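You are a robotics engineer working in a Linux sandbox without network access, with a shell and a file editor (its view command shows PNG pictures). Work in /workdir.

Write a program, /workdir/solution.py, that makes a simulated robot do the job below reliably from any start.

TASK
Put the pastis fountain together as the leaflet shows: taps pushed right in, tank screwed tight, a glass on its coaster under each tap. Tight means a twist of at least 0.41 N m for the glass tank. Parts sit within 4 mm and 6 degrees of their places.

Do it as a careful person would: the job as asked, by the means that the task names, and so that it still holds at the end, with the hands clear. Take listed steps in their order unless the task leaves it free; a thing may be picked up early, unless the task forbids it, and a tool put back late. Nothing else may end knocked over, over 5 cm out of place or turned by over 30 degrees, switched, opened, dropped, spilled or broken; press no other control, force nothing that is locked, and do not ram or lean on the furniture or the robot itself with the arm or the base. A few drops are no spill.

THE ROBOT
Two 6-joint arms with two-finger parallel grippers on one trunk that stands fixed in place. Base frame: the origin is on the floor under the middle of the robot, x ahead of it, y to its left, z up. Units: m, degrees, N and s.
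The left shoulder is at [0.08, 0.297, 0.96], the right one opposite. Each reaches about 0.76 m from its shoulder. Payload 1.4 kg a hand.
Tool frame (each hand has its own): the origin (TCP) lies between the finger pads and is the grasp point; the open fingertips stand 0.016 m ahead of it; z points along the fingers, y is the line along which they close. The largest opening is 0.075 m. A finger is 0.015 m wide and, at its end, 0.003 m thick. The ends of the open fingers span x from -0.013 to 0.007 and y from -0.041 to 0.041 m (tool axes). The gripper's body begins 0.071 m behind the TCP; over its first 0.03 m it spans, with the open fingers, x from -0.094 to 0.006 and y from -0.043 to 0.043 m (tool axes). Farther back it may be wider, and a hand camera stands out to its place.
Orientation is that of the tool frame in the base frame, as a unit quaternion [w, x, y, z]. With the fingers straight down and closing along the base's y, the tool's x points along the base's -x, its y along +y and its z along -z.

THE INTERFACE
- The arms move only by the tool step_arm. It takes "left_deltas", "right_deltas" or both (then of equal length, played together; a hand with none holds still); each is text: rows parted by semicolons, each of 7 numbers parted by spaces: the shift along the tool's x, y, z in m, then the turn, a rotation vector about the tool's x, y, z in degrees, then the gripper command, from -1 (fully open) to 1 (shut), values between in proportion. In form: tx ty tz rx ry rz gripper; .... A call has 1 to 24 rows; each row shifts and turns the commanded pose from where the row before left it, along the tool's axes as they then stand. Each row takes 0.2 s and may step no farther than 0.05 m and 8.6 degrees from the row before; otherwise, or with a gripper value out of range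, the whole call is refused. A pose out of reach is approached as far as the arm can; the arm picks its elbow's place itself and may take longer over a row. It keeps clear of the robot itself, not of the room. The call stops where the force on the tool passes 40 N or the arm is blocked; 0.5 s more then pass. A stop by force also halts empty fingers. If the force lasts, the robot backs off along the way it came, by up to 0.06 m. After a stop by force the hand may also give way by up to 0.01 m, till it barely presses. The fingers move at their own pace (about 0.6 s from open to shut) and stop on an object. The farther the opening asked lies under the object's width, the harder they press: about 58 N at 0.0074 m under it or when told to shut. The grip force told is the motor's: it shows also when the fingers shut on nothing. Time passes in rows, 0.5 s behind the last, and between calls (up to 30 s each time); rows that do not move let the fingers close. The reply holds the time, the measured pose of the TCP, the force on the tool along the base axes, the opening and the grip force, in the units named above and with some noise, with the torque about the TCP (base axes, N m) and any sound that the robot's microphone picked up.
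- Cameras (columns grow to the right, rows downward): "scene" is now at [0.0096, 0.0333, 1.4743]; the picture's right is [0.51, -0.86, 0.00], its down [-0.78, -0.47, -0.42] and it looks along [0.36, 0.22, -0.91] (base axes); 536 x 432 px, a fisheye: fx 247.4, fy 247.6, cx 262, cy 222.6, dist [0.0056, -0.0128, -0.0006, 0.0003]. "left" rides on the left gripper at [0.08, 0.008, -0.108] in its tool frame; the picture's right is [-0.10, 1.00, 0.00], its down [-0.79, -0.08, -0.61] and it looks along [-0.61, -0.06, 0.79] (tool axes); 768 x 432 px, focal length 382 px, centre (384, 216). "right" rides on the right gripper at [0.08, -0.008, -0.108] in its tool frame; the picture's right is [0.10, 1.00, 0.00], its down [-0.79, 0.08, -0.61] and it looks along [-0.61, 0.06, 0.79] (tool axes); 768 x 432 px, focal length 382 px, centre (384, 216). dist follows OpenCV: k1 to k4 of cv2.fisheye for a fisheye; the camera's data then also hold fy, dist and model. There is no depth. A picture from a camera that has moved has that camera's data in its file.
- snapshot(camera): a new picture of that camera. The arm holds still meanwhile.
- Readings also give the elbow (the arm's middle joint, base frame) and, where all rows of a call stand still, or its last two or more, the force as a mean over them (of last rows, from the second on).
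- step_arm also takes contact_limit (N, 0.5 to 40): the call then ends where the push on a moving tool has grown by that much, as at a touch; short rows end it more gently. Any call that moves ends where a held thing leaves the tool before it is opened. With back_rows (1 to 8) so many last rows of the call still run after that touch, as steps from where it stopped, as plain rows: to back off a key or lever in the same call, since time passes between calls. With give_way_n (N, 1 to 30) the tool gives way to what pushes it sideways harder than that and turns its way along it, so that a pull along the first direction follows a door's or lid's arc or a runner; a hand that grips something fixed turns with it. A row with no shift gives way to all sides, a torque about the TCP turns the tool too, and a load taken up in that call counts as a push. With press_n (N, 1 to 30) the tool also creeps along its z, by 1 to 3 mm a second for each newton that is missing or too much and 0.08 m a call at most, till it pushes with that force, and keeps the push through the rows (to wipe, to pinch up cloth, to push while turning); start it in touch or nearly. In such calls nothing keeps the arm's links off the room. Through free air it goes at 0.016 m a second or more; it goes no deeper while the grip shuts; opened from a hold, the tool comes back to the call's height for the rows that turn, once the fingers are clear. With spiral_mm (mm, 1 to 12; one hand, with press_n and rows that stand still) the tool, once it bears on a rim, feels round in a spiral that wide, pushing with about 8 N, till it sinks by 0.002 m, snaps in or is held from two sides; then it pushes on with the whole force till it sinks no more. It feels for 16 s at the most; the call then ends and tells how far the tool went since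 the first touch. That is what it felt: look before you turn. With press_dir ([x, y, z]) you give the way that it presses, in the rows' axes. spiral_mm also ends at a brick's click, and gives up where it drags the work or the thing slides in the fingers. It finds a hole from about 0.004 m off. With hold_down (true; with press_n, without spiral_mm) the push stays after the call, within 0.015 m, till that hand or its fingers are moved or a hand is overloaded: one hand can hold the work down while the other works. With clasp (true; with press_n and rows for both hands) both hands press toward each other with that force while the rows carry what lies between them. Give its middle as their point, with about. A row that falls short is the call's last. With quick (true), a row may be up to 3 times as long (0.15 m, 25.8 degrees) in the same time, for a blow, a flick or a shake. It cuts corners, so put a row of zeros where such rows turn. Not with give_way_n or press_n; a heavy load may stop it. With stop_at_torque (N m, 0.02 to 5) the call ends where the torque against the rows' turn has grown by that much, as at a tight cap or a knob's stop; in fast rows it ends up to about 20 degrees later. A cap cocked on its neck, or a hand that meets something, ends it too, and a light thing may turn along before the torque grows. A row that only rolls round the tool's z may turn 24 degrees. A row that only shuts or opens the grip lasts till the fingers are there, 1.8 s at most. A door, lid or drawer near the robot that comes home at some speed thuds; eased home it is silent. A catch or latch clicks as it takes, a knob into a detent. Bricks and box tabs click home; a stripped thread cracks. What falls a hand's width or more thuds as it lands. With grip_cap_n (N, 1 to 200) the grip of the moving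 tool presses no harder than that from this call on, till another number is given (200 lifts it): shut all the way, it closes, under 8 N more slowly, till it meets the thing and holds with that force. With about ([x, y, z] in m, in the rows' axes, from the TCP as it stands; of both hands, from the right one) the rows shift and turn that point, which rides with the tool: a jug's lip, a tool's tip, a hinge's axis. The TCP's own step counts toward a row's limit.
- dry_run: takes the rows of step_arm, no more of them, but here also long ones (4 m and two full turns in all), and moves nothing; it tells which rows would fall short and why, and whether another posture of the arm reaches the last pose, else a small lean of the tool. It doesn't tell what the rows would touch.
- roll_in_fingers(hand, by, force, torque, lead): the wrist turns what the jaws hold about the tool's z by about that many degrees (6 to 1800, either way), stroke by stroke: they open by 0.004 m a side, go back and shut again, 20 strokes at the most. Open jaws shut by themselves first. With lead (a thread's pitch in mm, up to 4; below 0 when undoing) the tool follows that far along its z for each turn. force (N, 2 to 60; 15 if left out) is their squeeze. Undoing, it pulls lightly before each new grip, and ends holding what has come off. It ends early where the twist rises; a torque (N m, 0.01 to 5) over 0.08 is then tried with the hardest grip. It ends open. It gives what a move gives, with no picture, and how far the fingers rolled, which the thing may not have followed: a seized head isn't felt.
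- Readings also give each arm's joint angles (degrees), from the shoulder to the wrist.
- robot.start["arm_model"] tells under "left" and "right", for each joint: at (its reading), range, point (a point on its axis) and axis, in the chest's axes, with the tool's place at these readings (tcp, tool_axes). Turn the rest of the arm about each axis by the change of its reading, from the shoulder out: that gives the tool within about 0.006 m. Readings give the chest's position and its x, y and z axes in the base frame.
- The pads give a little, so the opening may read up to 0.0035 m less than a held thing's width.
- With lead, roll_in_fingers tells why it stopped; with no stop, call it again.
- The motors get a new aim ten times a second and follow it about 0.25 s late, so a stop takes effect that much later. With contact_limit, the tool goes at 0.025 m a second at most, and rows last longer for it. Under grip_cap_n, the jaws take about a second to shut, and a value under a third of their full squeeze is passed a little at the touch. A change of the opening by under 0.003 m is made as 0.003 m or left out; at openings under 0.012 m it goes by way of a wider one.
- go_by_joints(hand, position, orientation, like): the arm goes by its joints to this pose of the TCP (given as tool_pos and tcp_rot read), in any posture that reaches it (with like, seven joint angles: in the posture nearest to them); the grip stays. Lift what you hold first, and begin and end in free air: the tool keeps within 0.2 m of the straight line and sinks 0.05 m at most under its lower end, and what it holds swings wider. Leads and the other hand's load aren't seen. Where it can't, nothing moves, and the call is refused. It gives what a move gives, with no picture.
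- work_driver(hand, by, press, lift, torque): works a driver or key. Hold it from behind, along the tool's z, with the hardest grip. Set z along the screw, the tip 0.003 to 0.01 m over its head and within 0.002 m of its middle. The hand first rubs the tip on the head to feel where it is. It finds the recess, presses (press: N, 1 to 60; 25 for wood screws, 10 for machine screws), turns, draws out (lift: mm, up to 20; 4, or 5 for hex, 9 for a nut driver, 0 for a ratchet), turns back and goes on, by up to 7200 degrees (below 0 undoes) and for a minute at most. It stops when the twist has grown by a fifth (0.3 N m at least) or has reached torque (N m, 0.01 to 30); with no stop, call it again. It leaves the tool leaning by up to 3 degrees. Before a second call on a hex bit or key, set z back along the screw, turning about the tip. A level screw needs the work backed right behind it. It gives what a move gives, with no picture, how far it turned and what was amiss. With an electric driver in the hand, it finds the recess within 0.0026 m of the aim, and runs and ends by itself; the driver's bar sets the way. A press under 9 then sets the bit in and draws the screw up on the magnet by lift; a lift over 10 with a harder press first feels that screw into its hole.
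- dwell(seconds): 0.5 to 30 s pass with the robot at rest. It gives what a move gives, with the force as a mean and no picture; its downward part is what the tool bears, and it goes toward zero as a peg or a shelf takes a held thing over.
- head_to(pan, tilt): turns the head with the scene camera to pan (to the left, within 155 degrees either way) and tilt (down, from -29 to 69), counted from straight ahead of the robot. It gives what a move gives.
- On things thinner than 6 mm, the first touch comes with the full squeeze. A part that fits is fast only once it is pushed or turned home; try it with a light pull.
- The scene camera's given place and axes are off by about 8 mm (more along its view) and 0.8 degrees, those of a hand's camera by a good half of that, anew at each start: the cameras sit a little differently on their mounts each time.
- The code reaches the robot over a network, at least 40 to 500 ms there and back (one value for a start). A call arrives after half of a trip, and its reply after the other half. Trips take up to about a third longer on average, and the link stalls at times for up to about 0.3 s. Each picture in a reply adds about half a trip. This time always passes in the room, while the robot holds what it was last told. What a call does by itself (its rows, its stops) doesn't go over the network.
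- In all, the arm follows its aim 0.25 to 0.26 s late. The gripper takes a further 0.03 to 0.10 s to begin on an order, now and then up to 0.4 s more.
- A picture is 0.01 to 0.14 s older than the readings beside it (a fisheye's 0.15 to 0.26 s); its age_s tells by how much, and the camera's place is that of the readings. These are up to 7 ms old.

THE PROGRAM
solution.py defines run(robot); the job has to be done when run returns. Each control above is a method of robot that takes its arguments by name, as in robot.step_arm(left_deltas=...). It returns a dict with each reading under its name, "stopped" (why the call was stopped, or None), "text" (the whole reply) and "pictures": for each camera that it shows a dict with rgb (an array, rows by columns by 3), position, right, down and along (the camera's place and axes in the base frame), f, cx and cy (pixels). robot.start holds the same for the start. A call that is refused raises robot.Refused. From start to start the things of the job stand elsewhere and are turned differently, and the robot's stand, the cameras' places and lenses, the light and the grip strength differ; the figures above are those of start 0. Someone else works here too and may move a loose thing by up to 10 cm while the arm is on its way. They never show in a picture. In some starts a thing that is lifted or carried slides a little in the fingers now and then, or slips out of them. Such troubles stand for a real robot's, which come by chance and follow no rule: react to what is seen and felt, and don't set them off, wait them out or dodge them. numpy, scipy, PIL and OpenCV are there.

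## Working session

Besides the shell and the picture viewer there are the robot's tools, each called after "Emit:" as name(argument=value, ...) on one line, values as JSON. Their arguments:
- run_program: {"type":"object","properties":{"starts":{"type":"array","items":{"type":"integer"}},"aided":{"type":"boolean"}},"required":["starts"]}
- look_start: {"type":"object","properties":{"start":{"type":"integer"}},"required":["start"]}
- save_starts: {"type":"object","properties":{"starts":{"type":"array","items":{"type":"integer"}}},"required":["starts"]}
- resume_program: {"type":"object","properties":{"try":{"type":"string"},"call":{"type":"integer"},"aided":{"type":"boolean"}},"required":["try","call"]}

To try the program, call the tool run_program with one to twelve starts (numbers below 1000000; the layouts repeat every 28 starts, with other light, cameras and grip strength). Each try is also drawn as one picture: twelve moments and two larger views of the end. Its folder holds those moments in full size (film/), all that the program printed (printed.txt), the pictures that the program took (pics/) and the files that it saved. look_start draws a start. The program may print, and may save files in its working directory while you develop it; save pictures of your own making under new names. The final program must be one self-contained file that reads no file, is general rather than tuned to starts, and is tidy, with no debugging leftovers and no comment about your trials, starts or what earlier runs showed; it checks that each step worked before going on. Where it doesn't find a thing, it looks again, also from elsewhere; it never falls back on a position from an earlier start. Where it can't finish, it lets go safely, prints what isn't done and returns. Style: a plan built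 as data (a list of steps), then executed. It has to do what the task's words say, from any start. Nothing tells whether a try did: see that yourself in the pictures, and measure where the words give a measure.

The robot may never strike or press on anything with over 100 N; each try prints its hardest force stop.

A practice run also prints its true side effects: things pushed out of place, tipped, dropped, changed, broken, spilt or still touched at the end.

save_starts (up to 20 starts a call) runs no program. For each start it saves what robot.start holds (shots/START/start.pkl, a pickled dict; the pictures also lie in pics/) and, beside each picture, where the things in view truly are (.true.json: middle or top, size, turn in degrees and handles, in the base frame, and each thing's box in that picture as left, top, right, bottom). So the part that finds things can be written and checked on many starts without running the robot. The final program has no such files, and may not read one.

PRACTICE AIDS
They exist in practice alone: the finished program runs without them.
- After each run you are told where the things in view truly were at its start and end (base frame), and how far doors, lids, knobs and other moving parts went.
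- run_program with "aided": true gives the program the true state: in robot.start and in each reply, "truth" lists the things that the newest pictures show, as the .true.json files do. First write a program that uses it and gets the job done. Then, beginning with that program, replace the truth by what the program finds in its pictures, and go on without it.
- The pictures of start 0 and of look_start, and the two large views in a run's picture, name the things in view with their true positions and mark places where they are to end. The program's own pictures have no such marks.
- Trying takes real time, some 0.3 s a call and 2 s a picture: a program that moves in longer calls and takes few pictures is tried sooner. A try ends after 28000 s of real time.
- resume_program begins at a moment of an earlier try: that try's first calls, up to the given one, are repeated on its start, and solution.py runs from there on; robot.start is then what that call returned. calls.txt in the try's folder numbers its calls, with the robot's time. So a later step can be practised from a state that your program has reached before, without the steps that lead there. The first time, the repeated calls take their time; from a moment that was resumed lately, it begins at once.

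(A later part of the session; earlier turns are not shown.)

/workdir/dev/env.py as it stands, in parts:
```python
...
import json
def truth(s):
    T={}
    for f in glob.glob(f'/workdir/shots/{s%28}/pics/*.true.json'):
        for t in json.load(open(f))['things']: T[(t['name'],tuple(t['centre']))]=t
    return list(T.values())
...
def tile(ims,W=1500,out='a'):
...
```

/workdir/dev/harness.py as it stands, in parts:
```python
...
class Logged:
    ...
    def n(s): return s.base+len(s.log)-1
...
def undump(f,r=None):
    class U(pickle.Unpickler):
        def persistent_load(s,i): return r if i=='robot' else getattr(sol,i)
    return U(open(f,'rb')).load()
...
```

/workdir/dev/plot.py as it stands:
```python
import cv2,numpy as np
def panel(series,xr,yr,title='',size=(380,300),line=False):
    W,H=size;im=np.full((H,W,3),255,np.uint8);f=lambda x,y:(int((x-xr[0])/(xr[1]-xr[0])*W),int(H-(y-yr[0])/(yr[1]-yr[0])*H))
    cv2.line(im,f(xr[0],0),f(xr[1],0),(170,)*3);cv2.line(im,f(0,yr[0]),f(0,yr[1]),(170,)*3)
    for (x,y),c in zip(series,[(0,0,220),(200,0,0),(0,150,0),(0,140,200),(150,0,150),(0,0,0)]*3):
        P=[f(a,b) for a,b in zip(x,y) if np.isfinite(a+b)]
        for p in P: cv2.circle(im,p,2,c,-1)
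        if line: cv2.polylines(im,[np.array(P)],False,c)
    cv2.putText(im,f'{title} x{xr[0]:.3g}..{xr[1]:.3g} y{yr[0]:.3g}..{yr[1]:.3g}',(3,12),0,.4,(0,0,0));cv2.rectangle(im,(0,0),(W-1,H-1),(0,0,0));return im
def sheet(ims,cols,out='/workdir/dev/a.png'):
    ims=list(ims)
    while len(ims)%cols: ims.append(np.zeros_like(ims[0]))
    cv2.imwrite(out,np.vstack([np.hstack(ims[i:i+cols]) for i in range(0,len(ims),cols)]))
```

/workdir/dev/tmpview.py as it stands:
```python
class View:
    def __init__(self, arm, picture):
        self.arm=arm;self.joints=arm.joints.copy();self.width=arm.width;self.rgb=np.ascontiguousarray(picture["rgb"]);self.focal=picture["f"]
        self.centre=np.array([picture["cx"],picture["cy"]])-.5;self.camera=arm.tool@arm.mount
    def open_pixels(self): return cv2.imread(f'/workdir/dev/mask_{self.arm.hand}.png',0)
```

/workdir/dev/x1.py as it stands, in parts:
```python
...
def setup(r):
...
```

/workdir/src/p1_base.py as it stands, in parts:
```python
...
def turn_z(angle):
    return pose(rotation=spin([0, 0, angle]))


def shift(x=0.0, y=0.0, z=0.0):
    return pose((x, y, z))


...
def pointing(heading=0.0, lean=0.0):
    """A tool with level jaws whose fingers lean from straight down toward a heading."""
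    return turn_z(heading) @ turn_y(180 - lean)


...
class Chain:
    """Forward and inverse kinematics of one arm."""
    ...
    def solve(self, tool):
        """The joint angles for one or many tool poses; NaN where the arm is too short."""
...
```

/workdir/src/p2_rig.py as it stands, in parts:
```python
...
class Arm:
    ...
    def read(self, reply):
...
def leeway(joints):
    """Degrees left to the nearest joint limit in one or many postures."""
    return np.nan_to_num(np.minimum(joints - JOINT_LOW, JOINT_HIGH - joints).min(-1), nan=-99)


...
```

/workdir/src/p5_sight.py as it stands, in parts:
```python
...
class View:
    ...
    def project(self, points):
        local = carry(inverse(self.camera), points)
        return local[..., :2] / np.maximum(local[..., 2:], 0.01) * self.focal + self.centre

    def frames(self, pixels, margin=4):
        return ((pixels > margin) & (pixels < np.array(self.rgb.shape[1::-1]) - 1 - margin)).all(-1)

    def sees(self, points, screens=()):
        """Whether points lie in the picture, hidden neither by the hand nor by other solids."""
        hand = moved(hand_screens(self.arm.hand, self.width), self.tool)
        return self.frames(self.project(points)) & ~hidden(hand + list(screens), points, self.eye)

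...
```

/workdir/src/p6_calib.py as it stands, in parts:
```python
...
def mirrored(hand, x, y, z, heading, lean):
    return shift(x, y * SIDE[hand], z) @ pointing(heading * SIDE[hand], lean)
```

```bash
cd /workdir && cat > dev/f1.py <<'E'
exec(open('/workdir/dev/env.py').read())
C={h:Chain(h,[0,0,.96]) for h in HANDS}
def lee(h,T):
    return np.minimum(leeway(C[h].solve(T)),leeway(C[h].solve(shift(z=.015)@T)))
leans=np.arange(-52,53,6.5)
G={'flat':np.array([shift(.02,0,.022)@pointing(h,l)@shift(z=-.01) for h in(90,-90) for l in leans]),'end':np.array([shift(.02,0,.022)@pointing(h,l)@shift(z=-.01) for h in(0,180) for l in leans])}
xs=np.arange(.42,.58,.02);ys=np.arange(-.06,.22,.04);yaws=np.arange(-90,90,5)
F=np.array([[[shift(x,y,.742)@turn_z(a) for a in yaws] for y in ys] for x in xs])
for bx,by in((.467,.025),(.467,.175),(.567,.07),(.567,.187),(.597,.167)):
    taps=[shift(bx+dx,by-.27,.764)@turn_z(-90) for dx in(-.115,-.035)]
    print('board',bx,by)
    res={}
    for h in HANDS:
      for gn,g in G.items():
        pk=[lee(h,t@g) for t in taps]
        for e in(0,180):
            ins=np.minimum(*[lee(h,(F@turn_z(e)@shift(.028+d,0,.134))[...,None,:,:]@g) for d in(0,.025)])
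            for k in(0,1): res[h,gn,e,k]=np.minimum(ins,pk[k]).max(-1)
    best=lambda e,k,hs=HANDS:np.max([res[h,gn,e,k] for h in hs for gn in G],0)
    M=np.maximum(np.minimum(best(0,0),best(180,1)),np.minimum(best(0,1),best(180,0)))
    print('     ',' '.join('%14.2f'%y for y in ys))
    for i,x in enumerate(xs):
        row=[]
        for j in range(len(ys)):
            ok=yaws[M[i,j]>8];row.append('%14s'%('%d..%d(%d)%d'%(ok.min(),ok.max(),len(ok),M[i,j].max()) if len(ok) else '-'))
        print('%.2f '%x,' '.join(row))
E
python3 dev/f1.py
```

```text
board 0.467 0.025
               -0.06          -0.02           0.02           0.06           0.10           0.14           0.18           0.22
0.42   -90..85(36)32  -90..85(36)31  -90..85(32)30  -90..85(29)30  -65..65(20)29  -15..75(19)27   -5..80(18)23   10..85(16)19
0.44   -90..85(36)31  -90..85(33)30  -90..85(31)30  -65..55(19)30  -65..65(19)27  -15..70(18)27    0..80(17)23   10..85(16)19
0.46   -90..85(34)30  -90..85(31)30  -70..85(26)30  -70..55(19)29  -20..60(17)27  -10..70(17)23    0..75(16)23   10..85(16)19
0.48   -90..85(33)30  -90..85(31)30  -75..45(19)30  -70..50(17)27  -20..60(17)27   -5..65(15)23    5..75(15)19   15..80(14)15
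0.50   -90..85(31)29  -80..30(17)30  -75..40(17)28  -25..50(16)27  -20..55(16)23   -5..65(15)23    5..70(14)19   15..80(14)15
0.52   -85..40(19)26  -80..25(15)27  -75..35(15)27  -25..50(16)27  -10..55(14)23    0..60(13)19   10..70(13)15   20..75(12)15
0.54   -85..-15(8)23  -80..15(12)27  -30..30(13)27  -20..40(13)23  -10..50(13)23    0..60(13)19   10..65(12)15    25..70(10)9
0.56   -85..-20(6)22    -35..0(8)20  -25..20(10)23  -15..35(11)23   -5..45(11)19    5..55(11)15   15..65(11)15     35..60(6)9
board 0.467 0.175
               -0.06          -0.02           0.02           0.06           0.10           0.14           0.18           0.22
0.42   -80..65(27)51  -75..70(27)54  -70..80(31)54  -65..85(30)54  -90..85(29)53  -90..85(28)50  -90..85(28)50  -90..85(28)48
0.44   -80..65(26)51  -75..65(25)51  -70..45(24)54  -65..85(29)54  -90..85(28)54  -90..85(28)52  -90..85(28)51  -90..85(28)50
0.46   -80..60(21)47  -75..65(20)51  -70..45(22)53  -70..85(25)54  -90..85(28)54  -90..85(28)54  -90..85(28)54  -90..85(28)52
0.48   -80..60(19)44  -75..35(17)49  -75..45(18)51  -45..50(20)54  -90..85(24)54  -90..85(28)54  -90..85(28)54  -90..85(28)54
0.50   -80..15(15)41  -80..30(16)46  -30..40(15)50  -35..50(18)51  -40..55(20)54  -85..65(22)54  -90..85(27)54  -90..85(27)54
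0.52    -85..5(12)38  -80..25(14)40  -30..35(14)47  -25..50(16)51  -30..55(18)51  -35..60(20)53  -30..70(21)54  -75..75(22)54
0.54   -85..-15(7)38  -35..15(11)36  -30..30(13)42  -20..40(13)46  -10..50(13)50  -10..60(15)51  -30..65(20)51  -25..70(20)53
0.56   -40..-20(5)36    -35..0(8)24  -25..20(10)35  -15..35(11)40  -10..45(12)45   -5..55(13)50   -5..65(15)51   -5..70(16)51
board 0.567 0.07
               -0.06          -0.02           0.02           0.06           0.10           0.14           0.18           0.22
0.42   -90..85(36)36  -90..85(36)35  -90..85(32)34  -90..85(29)32  -65..60(19)30  -15..65(17)25   -5..70(16)22   10..80(15)22
0.44   -90..85(36)35  -90..85(33)34  -90..85(31)34  -65..55(19)31  -65..60(18)28  -15..65(17)22    0..70(15)22   10..80(15)22
0.46   -90..85(34)34  -90..85(31)34  -70..85(26)31  -70..50(18)30  -20..60(17)25  -10..65(16)22    0..70(15)22   10..80(15)22
0.48   -90..85(33)34  -90..85(31)32  -75..45(19)31  -70..50(17)28  -20..60(17)22   -5..65(15)22    5..70(14)22   15..75(13)22
0.50   -90..85(31)34  -80..30(17)31  -75..40(16)28  -25..50(16)25  -20..55(16)22   -5..65(15)22    5..70(14)22   15..75(13)22
0.52   -85..40(19)31  -80..25(15)29  -30..35(14)25  -25..50(16)22  -10..55(14)22    0..60(13)22   10..65(12)22   20..75(12)21
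0.54   -85..-15(8)30  -35..15(11)26  -30..30(13)22  -20..40(13)22  -10..50(13)22    0..60(13)22   10..65(12)22   25..70(10)21
0.56   -85..-20(6)28    -35..0(8)23  -25..20(10)22  -15..35(11)22   -5..45(11)22    5..55(11)22   15..65(11)21    35..60(6)17
board 0.567 0.187
               -0.06          -0.02           0.02           0.06           0.10           0.14           0.18           0.22
0.42   -75..30(22)48  -70..40(23)47  -70..50(24)46  -65..65(23)45  -35..75(23)43  -30..85(24)43  -90..85(24)43  -90..85(24)43
0.44   -75..30(22)45  -75..40(21)45  -70..45(20)44  -40..60(21)43  -35..70(22)43  -30..80(23)43  -90..85(24)43  -90..85(24)43
0.46   -80..25(20)46  -75..40(19)44  -35..45(17)44  -35..55(19)43  -35..65(21)43  -30..75(22)43  -25..85(23)43  -90..85(24)41
0.48   -80..20(17)44  -75..35(16)44  -30..45(16)43  -30..50(17)43  -30..60(19)43  -25..70(20)43  -25..80(22)43  -90..85(23)38
0.50   -80..15(13)44  -35..30(14)43  -30..40(15)43  -25..50(16)43  -25..55(17)43  -20..65(18)43  -20..75(20)43  -15..80(20)38
0.52    -40..5(10)41  -35..25(13)40  -30..35(14)43  -25..50(16)43  -20..55(16)43  -15..60(16)43  -15..70(18)38  -10..75(18)38
0.54   -40..-15(6)39  -35..15(11)36  -30..30(13)42  -20..40(13)43  -10..50(13)43  -10..60(15)42  -10..65(16)38  -10..70(17)38
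0.56   -40..-20(5)36    -35..0(8)24  -25..20(10)35  -15..35(11)40  -10..45(12)42   -5..55(13)38   -5..65(15)38    0..70(15)38
board 0.597 0.167
               -0.06          -0.02           0.02           0.06           0.10           0.14           0.18           0.22
0.42   -75..30(22)44  -70..40(23)44  -65..50(20)44  -35..55(19)43  -30..65(20)37  -25..75(21)36  -15..80(20)36   -5..85(19)36
0.44   -75..30(22)44  -70..40(20)44  -30..45(16)44  -30..55(18)41  -30..65(20)36  -25..70(20)36  -15..80(20)36   -5..85(19)36
0.46   -75..25(19)44  -75..40(17)44  -30..45(16)43  -30..55(18)39  -25..60(18)36  -20..70(19)36  -10..75(18)36   -5..85(19)36
0.48   -80..20(16)44  -35..35(15)43  -30..45(16)40  -25..50(16)36  -20..60(17)36  -20..65(18)36  -10..75(18)36   -5..80(18)36
0.50   -40..15(12)43  -35..30(14)40  -30..40(15)36  -25..50(16)36  -20..55(16)36  -10..65(16)36  -10..70(17)36   -5..80(18)36
0.52    -40..5(10)41  -35..25(13)38  -30..35(14)36  -25..50(16)36  -15..55(15)36  -10..60(15)36   -5..70(16)36    0..75(16)36
0.54   -40..-15(6)39  -35..15(11)36  -30..30(13)36  -20..40(13)36  -10..50(13)36  -10..60(15)36   -5..65(15)36    0..70(15)27
0.56   -40..-20(5)36    -35..0(8)24  -25..20(10)35  -15..35(11)36  -10..45(12)36   -5..55(13)36    0..65(14)36    0..70(15)17
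```

```bash
cd /workdir
cat > solution.py <<'E'
import sys;sys.path.insert(0,'/workdir/dev')
from x1 import *
import contextlib
@wrapped
def run(r):
    with contextlib.redirect_stdout(open('log.txt','w')): setup(r)
E
```

```text
(no output)
```

Emit:
run_program(starts=[3,7,13,15,22,25], aided=true)

```text
start 3: the program ran to its end; ended at 81 s after 51 calls; force stops 0; side effects: none; picture: runs/018_start3/film.png
truly, at the start (base frame, m): fountain foot middle [0.461, 0.017, 0.811], turned -1.0 degrees; blue coaster middle [0.349, 0.241, 0.748], turned -106.0 degrees; blue coaster middle [0.347, -0.138, 0.747], turned 93.0 degrees; pastis glass middle [0.502, 0.207, 0.779], turned -90.0 degrees; pastis glass middle [0.544, -0.107, 0.779], turned -176.0 degrees; tap block middle [0.401, 0.451, 0.762], turned 99.0 degrees; little tap middle [0.402, -0.26, 0.771], turned -90.0 degrees; little tap middle [0.482, -0.26, 0.771], turned -90.0 degrees; rubber seal middle [0.402, 0.385, 0.754], turned -90.0 degrees; ice sieve middle [0.334, -0.24, 0.758], turned 97.0 degrees; fountain lid middle [0.551, -0.279, 0.763], turned 122.0 degrees; glass tank middle [0.526, 0.386, 0.792], turned -80.0 degrees; yellow parts board middle [0.517, 0.025, 0.749], turned -90.0 degrees
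truly, at the end (base frame, m): fountain foot middle [0.461, 0.017, 0.811], turned -1.0 degrees; blue coaster middle [0.349, 0.241, 0.748], turned -106.0 degrees; blue coaster middle [0.347, -0.138, 0.747], turned 93.0 degrees; pastis glass middle [0.502, 0.207, 0.779], turned -90.0 degrees; pastis glass middle [0.544, -0.107, 0.779], turned -176.0 degrees; tap block middle [0.401, 0.451, 0.762], turned 99.0 degrees; little tap middle [0.402, -0.26, 0.771], turned -90.0 degrees; little tap middle [0.482, -0.26, 0.771], turned -90.0 degrees; rubber seal middle [0.402, 0.385, 0.754], turned -90.0 degrees; ice sieve middle [0.334, -0.24, 0.758], turned 97.0 degrees; fountain lid middle [0.551, -0.279, 0.763], turned 122.0 degrees; glass tank middle [0.526, 0.386, 0.792], turned -80.0 degrees

start 7: the program ran to its end; ended at 78 s after 51 calls; force stops 0; side effects: none; picture: runs/018_start7/film.png
truly, at the start (base frame, m): fountain foot middle [0.499, 0.202, 0.811], turned 110.0 degrees; blue coaster middle [0.311, 0.34, 0.749], turned 12.0 degrees; blue coaster middle [0.31, 0.016, 0.749], turned -160.0 degrees; pastis glass middle [0.482, 0.389, 0.779], turned -178.0 degrees; pastis glass middle [0.49, -0.028, 0.779], turned -4.0 degrees; tap block middle [0.328, 0.249, 0.762], turned -2.0 degrees; little tap middle [0.352, -0.11, 0.771], turned -90.0 degrees; little tap middle [0.432, -0.11, 0.771], turned -90.0 degrees; rubber seal middle [0.352, 0.535, 0.754], turned -90.0 degrees; ice sieve middle [0.436, -0.258, 0.763], turned -19.0 degrees; fountain lid middle [0.334, -0.277, 0.759], turned -146.0 degrees; glass tank middle [0.481, 0.501, 0.792], turned 153.0 degrees; yellow parts board middle [0.467, 0.175, 0.749], turned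 -90.0 degrees
truly, at the end (base frame, m): fountain foot middle [0.499, 0.202, 0.811], turned 110.0 degrees; blue coaster middle [0.311, 0.34, 0.749], turned 12.0 degrees; blue coaster middle [0.31, 0.016, 0.749], turned -160.0 degrees; pastis glass middle [0.482, 0.389, 0.779], turned -178.0 degrees; pastis glass middle [0.49, -0.028, 0.779], turned -4.0 degrees; tap block middle [0.328, 0.249, 0.762], turned -2.0 degrees; little tap middle [0.352, -0.11, 0.771], turned -90.0 degrees; little tap middle [0.432, -0.11, 0.771], turned -90.0 degrees; rubber seal middle [0.352, 0.535, 0.754], turned -90.0 degrees; ice sieve middle [0.436, -0.258, 0.763], turned -19.0 degrees; fountain lid middle [0.334, -0.277, 0.759], turned -146.0 degrees; glass tank middle [0.481, 0.501, 0.792], turned 153.0 degrees

start 13: the program ran to its end; ended at 84 s after 51 calls; force stops 0; side effects: none; picture: runs/018_start13/film.png
truly, at the start (base frame, m): fountain foot middle [0.572, 0.232, 0.811], turned 164.0 degrees; blue coaster middle [0.406, 0.368, 0.749], turned -134.0 degrees; blue coaster middle [0.397, 0.06, 0.748], turned -45.0 degrees; pastis glass middle [0.56, 0.421, 0.779], turned -178.0 degrees; pastis glass middle [0.562, 0.103, 0.779], turned 172.0 degrees; tap block middle [0.388, 0.196, 0.759], turned 41.0 degrees; little tap middle [0.451, -0.099, 0.771], turned -90.0 degrees; little tap middle [0.531, -0.098, 0.771], turned -90.0 degrees; rubber seal middle [0.446, 0.546, 0.754], turned -90.0 degrees; fountain lid middle [0.428, -0.243, 0.763], turned 117.0 degrees; glass tank middle [0.548, 0.603, 0.792], turned 127.0 degrees; yellow parts board middle [0.564, 0.187, 0.749], turned -90.0 degrees
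truly, at the end (base frame, m): fountain foot middle [0.572, 0.232, 0.811], turned 164.0 degrees; blue coaster middle [0.406, 0.368, 0.749], turned -134.0 degrees; blue coaster middle [0.397, 0.06, 0.748], turned -45.0 degrees; pastis glass middle [0.56, 0.421, 0.779], turned -178.0 degrees; pastis glass middle [0.562, 0.103, 0.779], turned 172.0 degrees; tap block middle [0.388, 0.196, 0.759], turned 41.0 degrees; little tap middle [0.451, -0.099, 0.771], turned -90.0 degrees; little tap middle [0.531, -0.098, 0.771], turned -90.0 degrees; rubber seal middle [0.446, 0.546, 0.754], turned -90.0 degrees; ice sieve middle [0.578, -0.193, 0.763], turned 7.0 degrees; fountain lid middle [0.428, -0.243, 0.763], turned 117.0 degrees; glass tank middle [0.548, 0.603, 0.792], turned 127.0 degrees

start 15: the program ran to its end; ended at 87 s after 51 calls; force stops 0; side effects: none; picture: runs/018_start15/film.png
truly, at the start (base frame, m): fountain foot middle [0.597, 0.071, 0.811], turned 95.0 degrees; blue coaster middle [0.433, 0.258, 0.749], turned -15.0 degrees; blue coaster middle [0.389, -0.11, 0.746], turned 115.0 degrees; pastis glass middle [0.556, 0.306, 0.779], turned -97.0 degrees; pastis glass middle [0.576, -0.128, 0.779], turned -114.0 degrees; tap block middle [0.465, 0.086, 0.762], turned 93.0 degrees; little tap middle [0.446, -0.218, 0.771], turned -90.0 degrees; little tap middle [0.526, -0.219, 0.771], turned -90.0 degrees; rubber seal middle [0.45, 0.427, 0.754], turned -90.0 degrees; ice sieve middle [0.568, -0.319, 0.763], turned 107.0 degrees; fountain lid middle [0.45, -0.35, 0.763], turned 108.0 degrees; glass tank middle [0.574, 0.475, 0.792], turned -67.0 degrees; yellow parts board middle [0.563, 0.066, 0.749], turned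 -90.0 degrees
truly, at the end (base frame, m): fountain foot middle [0.597, 0.071, 0.811], turned 95.0 degrees; blue coaster middle [0.433, 0.258, 0.749], turned -15.0 degrees; blue coaster middle [0.389, -0.11, 0.746], turned 115.0 degrees; pastis glass middle [0.556, 0.306, 0.779], turned -97.0 degrees; pastis glass middle [0.576, -0.128, 0.779], turned -114.0 degrees; tap block middle [0.465, 0.086, 0.762], turned 93.0 degrees; little tap middle [0.446, -0.218, 0.771], turned -90.0 degrees; little tap middle [0.526, -0.219, 0.771], turned -90.0 degrees; rubber seal middle [0.45, 0.427, 0.754], turned -90.0 degrees; ice sieve middle [0.568, -0.319, 0.763], turned 107.0 degrees; fountain lid middle [0.45, -0.35, 0.763], turned 108.0 degrees; glass tank middle [0.574, 0.475, 0.792], turned -67.0 degrees

start 22: the program ran to its end; ended at 74 s after 51 calls; force stops 0; side effects: none; picture: runs/018_start22/film.png
truly, at the start (base frame, m): fountain foot middle [0.55, 0.15, 0.811], turned -175.0 degrees; blue coaster middle [0.459, 0.299, 0.749], turned 135.0 degrees; blue coaster middle [0.45, 0.01, 0.749], turned 41.0 degrees; pastis glass middle [0.593, 0.355, 0.779], turned -54.0 degrees; pastis glass middle [0.628, -0.078, 0.779], turned 16.0 degrees; tap block middle [0.484, 0.437, 0.762], turned -90.0 degrees; little tap middle [0.482, -0.118, 0.771], turned -90.0 degrees; little tap middle [0.562, -0.119, 0.771], turned -90.0 degrees; rubber seal middle [0.484, 0.527, 0.754], turned -90.0 degrees; ice sieve middle [0.571, -0.287, 0.759], turned -153.0 degrees; fountain lid middle [0.449, -0.231, 0.763], turned -133.0 degrees; glass tank middle [0.581, 0.501, 0.792], turned 124.0 degrees
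truly, at the end (base frame, m): fountain foot middle [0.55, 0.15, 0.811], turned -175.0 degrees; blue coaster middle [0.459, 0.299, 0.749], turned 135.0 degrees; blue coaster middle [0.45, 0.01, 0.749], turned 41.0 degrees; pastis glass middle [0.593, 0.355, 0.779], turned -54.0 degrees; pastis glass middle [0.628, -0.078, 0.779], turned 16.0 degrees; tap block middle [0.484, 0.437, 0.762], turned -90.0 degrees; little tap middle [0.482, -0.118, 0.771], turned -90.0 degrees; little tap middle [0.562, -0.119, 0.771], turned -90.0 degrees; rubber seal middle [0.484, 0.527, 0.754], turned -90.0 degrees; ice sieve middle [0.571, -0.287, 0.759], turned -153.0 degrees; fountain lid middle [0.449, -0.231, 0.763], turned -133.0 degrees; glass tank middle [0.581, 0.501, 0.792], turned 124.0 degrees

start 25: the program ran to its end; ended at 75 s after 51 calls; force stops 0; side effects: none; picture: runs/018_start25/film.png
truly, at the start (base frame, m): fountain foot middle [0.498, 0.054, 0.811], turned -151.0 degrees; blue coaster middle [0.307, 0.128, 0.749], turned -109.0 degrees; blue coaster middle [0.33, -0.113, 0.749], turned -102.0 degrees; pastis glass middle [0.484, 0.211, 0.779], turned -38.0 degrees; pastis glass middle [0.501, -0.202, 0.779], turned -34.0 degrees; tap block middle [0.363, 0.477, 0.759], turned 143.0 degrees; little tap middle [0.352, -0.26, 0.771], turned -90.0 degrees; little tap middle [0.432, -0.26, 0.771], turned -90.0 degrees; rubber seal middle [0.352, 0.385, 0.754], turned -90.0 degrees; ice sieve middle [0.445, -0.434, 0.758], turned 128.0 degrees; fountain lid middle [0.29, -0.364, 0.759], turned 148.0 degrees; glass tank middle [0.49, 0.35, 0.792], turned -129.0 degrees; yellow parts board middle [0.467, 0.025, 0.749],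 turned -90.0 degrees
truly, at the end (base frame, m): fountain foot middle [0.498, 0.054, 0.811], turned -151.0 degrees; blue coaster middle [0.307, 0.128, 0.749], turned -109.0 degrees; blue coaster middle [0.33, -0.113, 0.749], turned -102.0 degrees; pastis glass middle [0.484, 0.211, 0.779], turned -38.0 degrees; pastis glass middle [0.501, -0.202, 0.779], turned -34.0 degrees; tap block middle [0.363, 0.477, 0.759], turned 143.0 degrees; little tap middle [0.352, -0.26, 0.771], turned -90.0 degrees; little tap middle [0.432, -0.26, 0.771], turned -90.0 degrees; rubber seal middle [0.352, 0.385, 0.754], turned -90.0 degrees; ice sieve middle [0.445, -0.434, 0.758], turned 128.0 degrees; fountain lid middle [0.29, -0.364, 0.759], turned 148.0 degrees; glass tank middle [0.49, 0.35, 0.792], turned -129.0 degrees
```

```bash
cd /workdir; for d in runs/018*; do echo $d; awk '{printf "%s %s %s | ", $1,$2,$3}' $d/log.txt; echo; done
```

```text
runs/018_start13
foot 8 0.57 | coaster 6 0.74 | coaster 8 0.73 | glass 7 0.36 | glass 8 0.37 | block 8 0.55 | tap 8 0.45 | tap 8 0.45 | seal 6 0.68 | lid 8 0.65 | tank 6 0.59 | board 8 0.40 | sieve 8 0.64 | CHECKPOINT survey call | 
runs/018_start15
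foot 8 0.56 | coaster 8 0.72 | coaster 8 0.69 | glass 8 0.38 | glass 8 0.32 | block 8 0.49 | tap 8 0.42 | tap 8 0.42 | seal 7 0.65 | lid 7 0.60 | tank 7 0.55 | board 8 0.42 | sieve 8 0.60 | CHECKPOINT survey call | 
runs/018_start22
foot 8 0.62 | coaster 8 0.75 | coaster 8 0.74 | glass 8 0.37 | glass 8 0.36 | block 8 0.52 | tap 7 0.49 | tap 8 0.49 | seal 6 0.67 | sieve 8 0.35 | lid 8 0.69 | tank 7 0.57 | board 8 0.37 | CHECKPOINT survey call | 
runs/018_start25
foot 8 0.59 | coaster 4 0.76 | coaster 6 0.76 | glass 8 0.43 | glass 8 0.44 | block 6 0.52 | tap 5 0.49 | tap 8 0.49 | seal 5 0.71 | sieve 6 0.26 | lid 1 0.58 | tank 8 0.54 | board 8 0.51 | CHECKPOINT survey call | 
runs/018_start3
foot 8 0.61 | coaster 4 0.74 | coaster 7 0.74 | glass 8 0.46 | glass 8 0.46 | block 6 0.50 | tap 7 0.49 | tap 8 0.52 | seal 7 0.69 | sieve 5 0.65 | lid 8 0.68 | tank 6 0.56 | board 8 0.57 | CHECKPOINT survey call | 
runs/018_start7
foot 8 0.64 | coaster 2 0.75 | coaster 5 0.73 | glass 8 0.41 | glass 8 0.37 | block 3 0.55 | tap 6 0.44 | tap 8 0.43 | seal 6 0.68 | sieve 8 0.61 | lid 2 0.67 | tank 7 0.58 | board 8 0.38 | CHECKPOINT survey call | 
```

```bash
cd /workdir && cat > dev/e2.py <<'E'
import sys;sys.path.insert(0,'/workdir/dev')
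from x1 import *
import json,cv2
_src=open('/workdir/dev/env.py').read();exec(_src[_src.index('def truth'):])
def survey(run):
    return undump(f'/workdir/runs/{run}/survey.pkl')
RUNS=['018_start%d'%s for s in(3,7,13,15,22,25)]+['010_start23']
E
cat > dev/t12.py <<'E'
from e2 import *
V,T,P=survey(RUNS[0])
xs=np.arange(.24,.76,.04);ys=np.arange(.68,-.52,-.04)
G=np.array([[x,y,.76] for x in xs for y in ys]);n=0
for v in V: n=n+(v.sees(G)&v.frames(v.project(G),30)&(np.linalg.norm(G-v.eye,axis=1)<.5))
print('    ',''.join('%3d'%(y*100) for y in ys))
for x,row in zip(xs,n.reshape(len(xs),-1)): print('%.2f'%x,''.join('%3d'%k for k in row))
for run in RUNS:
    V,T,P=survey(run);near=P[(P[:,0]>.25)&(P[:,0]<.85)&(abs(P[:,1])<.7)&(abs(P[:,2]-.74)<.06)]
    print(run,len(P),len(near),np.histogram(near[:,2],np.arange(.72,.765,.003))[0])
tile([v.rgb[::-1,::-1,::-1][::2,::2].copy() for v in survey(RUNS[5])[0]],1536)
E
cd dev && python3 t12.py
```

```text
      68 64 60 55 51 47 43 39 35 31 27 23 19 15 11  7  3  0 -4 -8-12-16-20-24-28-32-36-40-44-48-52
0.24   0  0  0  0  0  0  0  0  0  0  0  0  0  1  1  1  2  2  2  1  1  1  0  0  0  0  0  0  0  0  0
0.28   0  0  0  1  1  1  1  0  0  0  0  0  2  2  2  2  3  2  1  1  2  2  1  0  0  0  0  1  1  1  1
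0.32   1  1  2  2  2  2  2  2  1  1  2  3  3  4  3  3  2  3  3  3  4  4  3  3  2  1  1  2  2  2  1
0.36   1  1  2  2  3  3  3  3  3  2  4  4  3  5  5  5  4  5  5  5  5  5  3  3  3  1  2  3  3  3  3
0.40   1  1  2  2  3  3  3  3  2  3  5  5  5  5  6  6  6  6  6  7  8  6  4  5  5  3  3  3  3  3  3
0.44   1  1  0  1  2  2  2  2  2  3  6  5  6  5  5  8  7  7  8  6  7  5  4  5  6  3  2  3  3  3  2
0.48   0  0  0  2  2  2  3  3  3  4  6  9  9  6  4  8  8  9  9  8  5  4  4  5  4  3  2  2  2  2  2
0.52   1  1  1  3  4  3  4  5  4  5  6  7  9  8  4  6  7  9  7  6  4  5  7  7  6  7  6  3  3  3  3
0.56   1  1  2  4  3  3  3  4  3  6  8  9 10  9  7  5  6  6  6  5  5  6  9  9  8  6  5  2  3  3  3
0.60   1  1  2  2  2  3  3  3  3  3  5  6  8  7  7  7  5  5  5  6  5  7  7  6  7  6  4  2  3  3  3
0.64   1  1  2  1  2  3  3  3  3  3  4  4  7  7  5  5  6  6  7  8  5  7  7  4  4  4  2  2  3  3  2
0.68   1  1  1  0  1  1  2  2  2  2  3  3  5  6  6  5  6  5  5  6  7  5  5  4  3  1  3  2  2  1  1
0.72   1  1  0  0  1  1  1  3  2  2  2  2  3  3  5  5  6  7  5  5  6  4  2  2  2  1  2  3  1  1  1
018_start3 386 132 [ 1  0  0  0  2  1  5  6  1  6  2  3 23 30  3]
018_start7 511 179 [ 0  1  3  1  2  2  4  4  4  6  9  6  8 46 11]
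018_start13 213 68 [1 0 0 0 1 1 2 4 1 3 4 6 4 5 3]
018_start15 490 226 [ 0  2  0  1  5  5  1  5  6  4  9  8 18 79 20]
018_start22 334 105 [ 1  1  2  1  4  6  2  5  3  8  4 10 26 14  7]
018_start25 507 182 [ 0  0  2  1  3  6  5  6  8 13  4  4 16 52  5]
010_start23 496 187 [ 0  0  0  0  0  3  2  5  8  8 13  4  6 56 14]
```

View /workdir/dev/a.png

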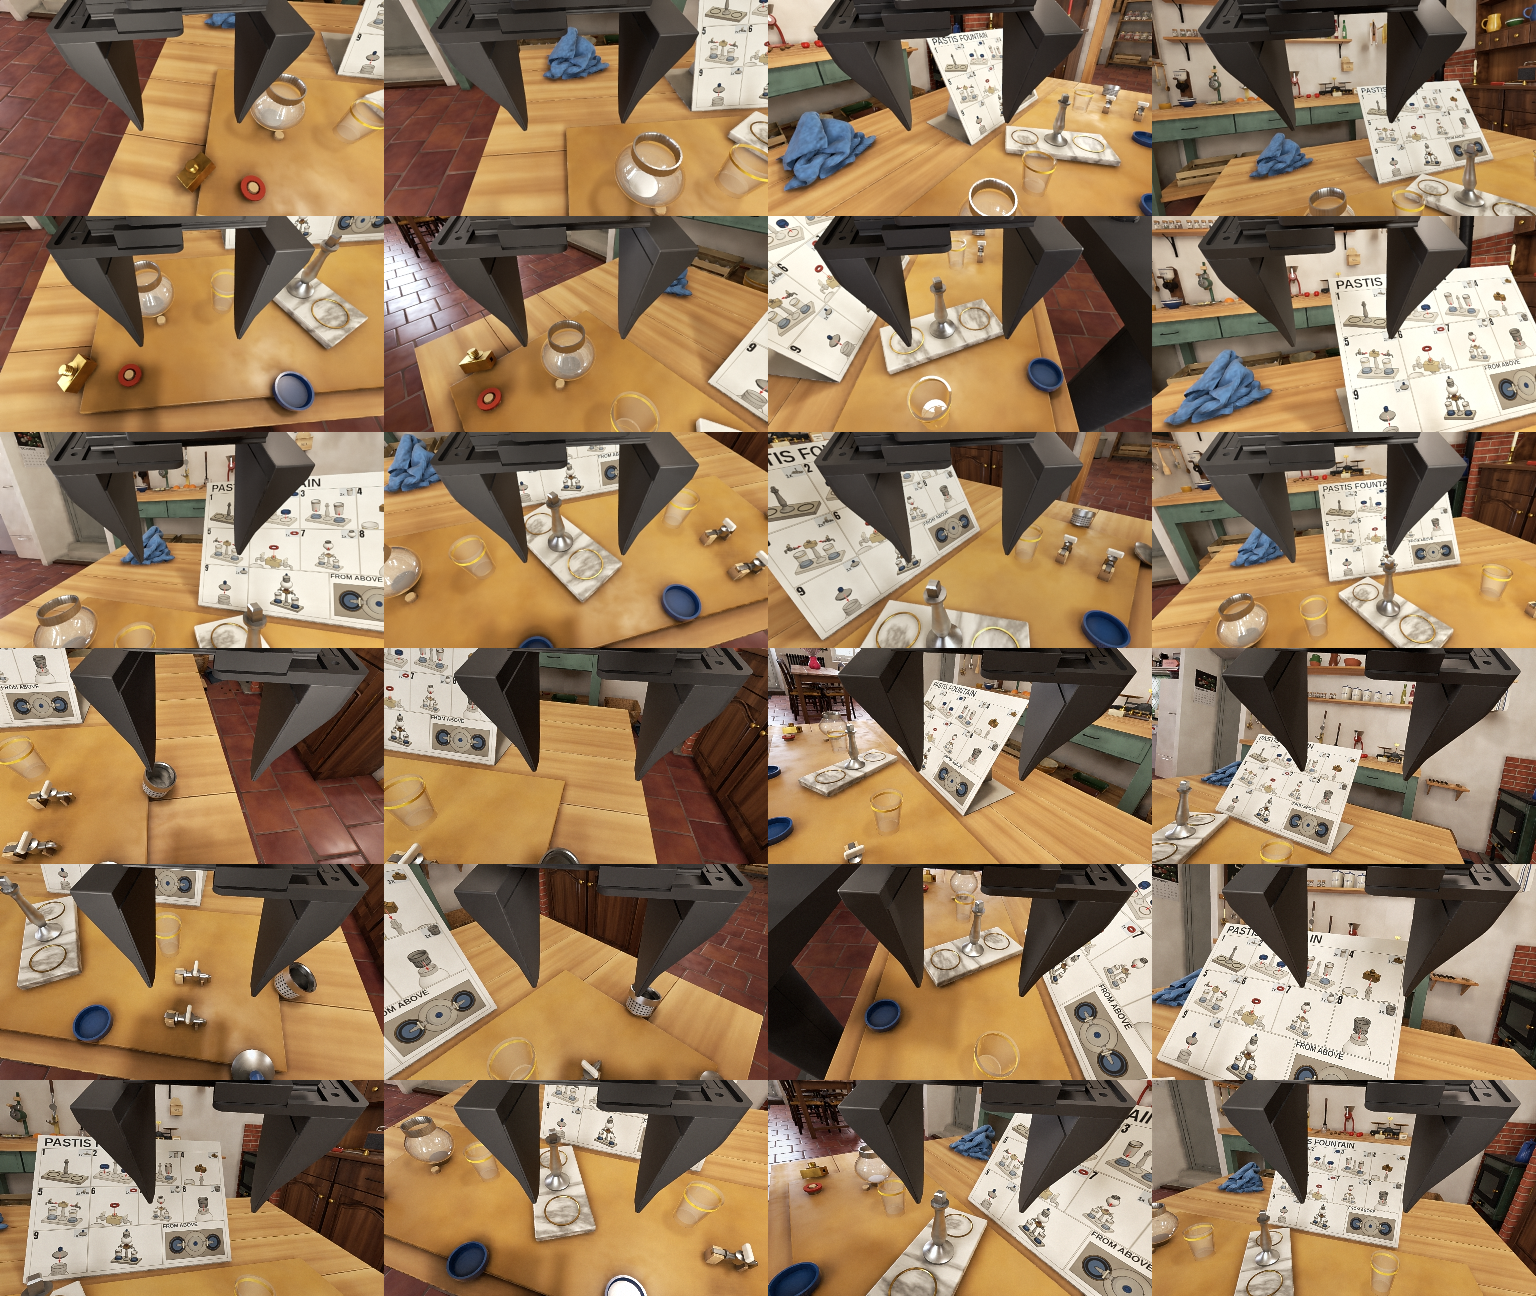

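```bash
cd /workdir/dev && cat > t13.py <<'E'
from e2 import *
V,T,P=survey(RUNS[0])
xs=np.arange(.26,.68,.03);ys=np.arange(.66,-.50,-.03)
G=np.array([[x,y,.76] for x in xs for y in ys])
def cov(v): return v.sees(G)&v.frames(v.project(G),35)&(np.linalg.norm(G-v.eye,axis=1)<.45)
A={h:[v for v in V if v.arm.hand==h][0] for h in HANDS}
def mk(h,s):
    v=copy.copy(A[h]);v.camera=mirrored(h,*s)@v.arm.given_mount;v.arm.mount=v.arm.given_mount;return v
rng=np.random.default_rng(0);C=[]
while len(C)<1500:
    s=(round(rng.uniform(.26,.5),2),round(rng.uniform(.05,.62),2),round(rng.uniform(.94,1.03),2),5*rng.integers(-16,17),5*rng.integers(-6,3))
    if leeway(A['left'].arm.told.solve(mirrored('left',*s)))>14: C.append((s,sum(cov(mk(h,s)).astype(int) for h in HANDS)))
keep=[s for i,s in enumerate(SURVEY) if i!=11]
n=sum(cov(mk(h,s)).astype(int) for h in HANDS for s in keep);ch=[]
for k in range(4): ch.append(max(C,key=lambda c:-np.exp(-.9*(n+sum(x[1] for x in ch)+c[1])).sum()))
for it in range(3):
    for k in range(4): ch[k]=max(C,key=lambda c:-np.exp(-.9*(n+sum(x[1] for j,x in enumerate(ch) if j!=k)+c[1])).sum())
print([tuple(float(x) for x in c[0]) for c in ch]);n=n+sum(x[1] for x in ch)
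for x,row in zip(xs,n.reshape(len(xs),-1)): print('%.2f'%x,''.join('%2x'%k for k in row))
E
python3 t13.py
```

```text
[(0.26, 0.4, 0.95, 5.0, -5.0), (0.42, 0.43, 0.94, 80.0, 5.0), (0.26, 0.36, 0.95, -5.0, 0.0), (0.46, 0.44, 0.94, -10.0, 10.0)]
0.26  2 2 2 2 2 2 3 2 2 2 2 2 2 2 2 2 3 3 2 2 1 1 2 1 1 2 2 3 3 2 2 2 2 2 2 2 2 2 3
0.29  2 2 3 3 3 4 4 3 3 2 2 2 2 3 3 4 5 5 5 4 3 2 2 2 3 4 5 5 5 4 3 3 2 2 2 2 3 3 4
0.32  2 2 4 4 4 6 5 4 4 4 3 3 3 3 4 5 6 6 5 4 3 4 2 4 3 4 5 6 6 5 4 3 3 3 3 4 4 4 5
0.35  2 2 3 3 4 6 6 6 5 5 5 4 2 3 4 5 6 6 7 5 4 3 4 3 4 5 7 6 6 5 4 3 2 3 5 5 5 6 6
0.38  3 4 4 4 5 5 6 6 5 5 5 5 3 4 5 5 7 8 6 5 4 6 6 5 4 5 6 8 7 5 5 4 3 5 5 5 5 6 6
0.41  2 3 4 3 4 5 6 5 5 5 4 5 3 4 5 6 6 7 5 5 5 5 6 5 5 5 5 7 6 6 5 4 3 5 4 5 5 5 6
0.44  2 2 1 3 4 5 5 5 5 4 4 5 6 5 5 7 6 5 5 4 5 6 6 6 5 4 5 5 6 7 5 5 6 5 4 4 5 5 5
0.47  1 1 1 2 4 4 4 4 6 5 5 7 8 7 6 7 7 5 2 3 5 6 4 6 5 3 2 5 7 7 6 7 8 7 6 5 6 4 4
0.50  1 2 3 3 3 7 7 6 7 5 7 7 8 7 7 6 7 5 2 4 4 5 6 5 4 4 2 5 7 6 7 7 8 7 7 5 7 6 7
0.53  2 3 4 4 4 4 5 5 5 3 5 6 5 7 6 6 7 3 2 4 4 6 6 6 4 4 2 3 7 6 6 7 5 5 5 3 5 5 5
0.56  2 3 4 3 3 4 5 5 5 4 4 6 6 6 6 7 7 2 2 3 4 6 6 6 4 2 2 2 7 7 6 6 6 6 4 4 5 5 5
0.59  2 2 2 2 3 4 4 5 5 4 4 4 5 6 6 6 3 4 3 5 4 3 4 3 4 5 3 4 5 6 6 6 5 4 4 4 5 5 4
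0.62  2 2 2 3 2 3 3 3 4 4 3 3 3 3 5 5 3 3 4 4 5 4 4 4 5 4 3 3 3 5 5 3 3 3 3 4 4 3 3
0.65  2 2 2 3 2 2 3 3 3 4 4 2 3 3 2 3 3 3 4 4 5 5 4 5 5 4 4 3 3 3 2 3 3 2 4 4 3 3 3
0.68  0 1 2 1 2 2 3 3 3 3 3 2 3 2 1 2 2 3 2 2 5 2 2 3 5 3 2 3 2 2 1 2 3 2 3 3 3 3 3
```

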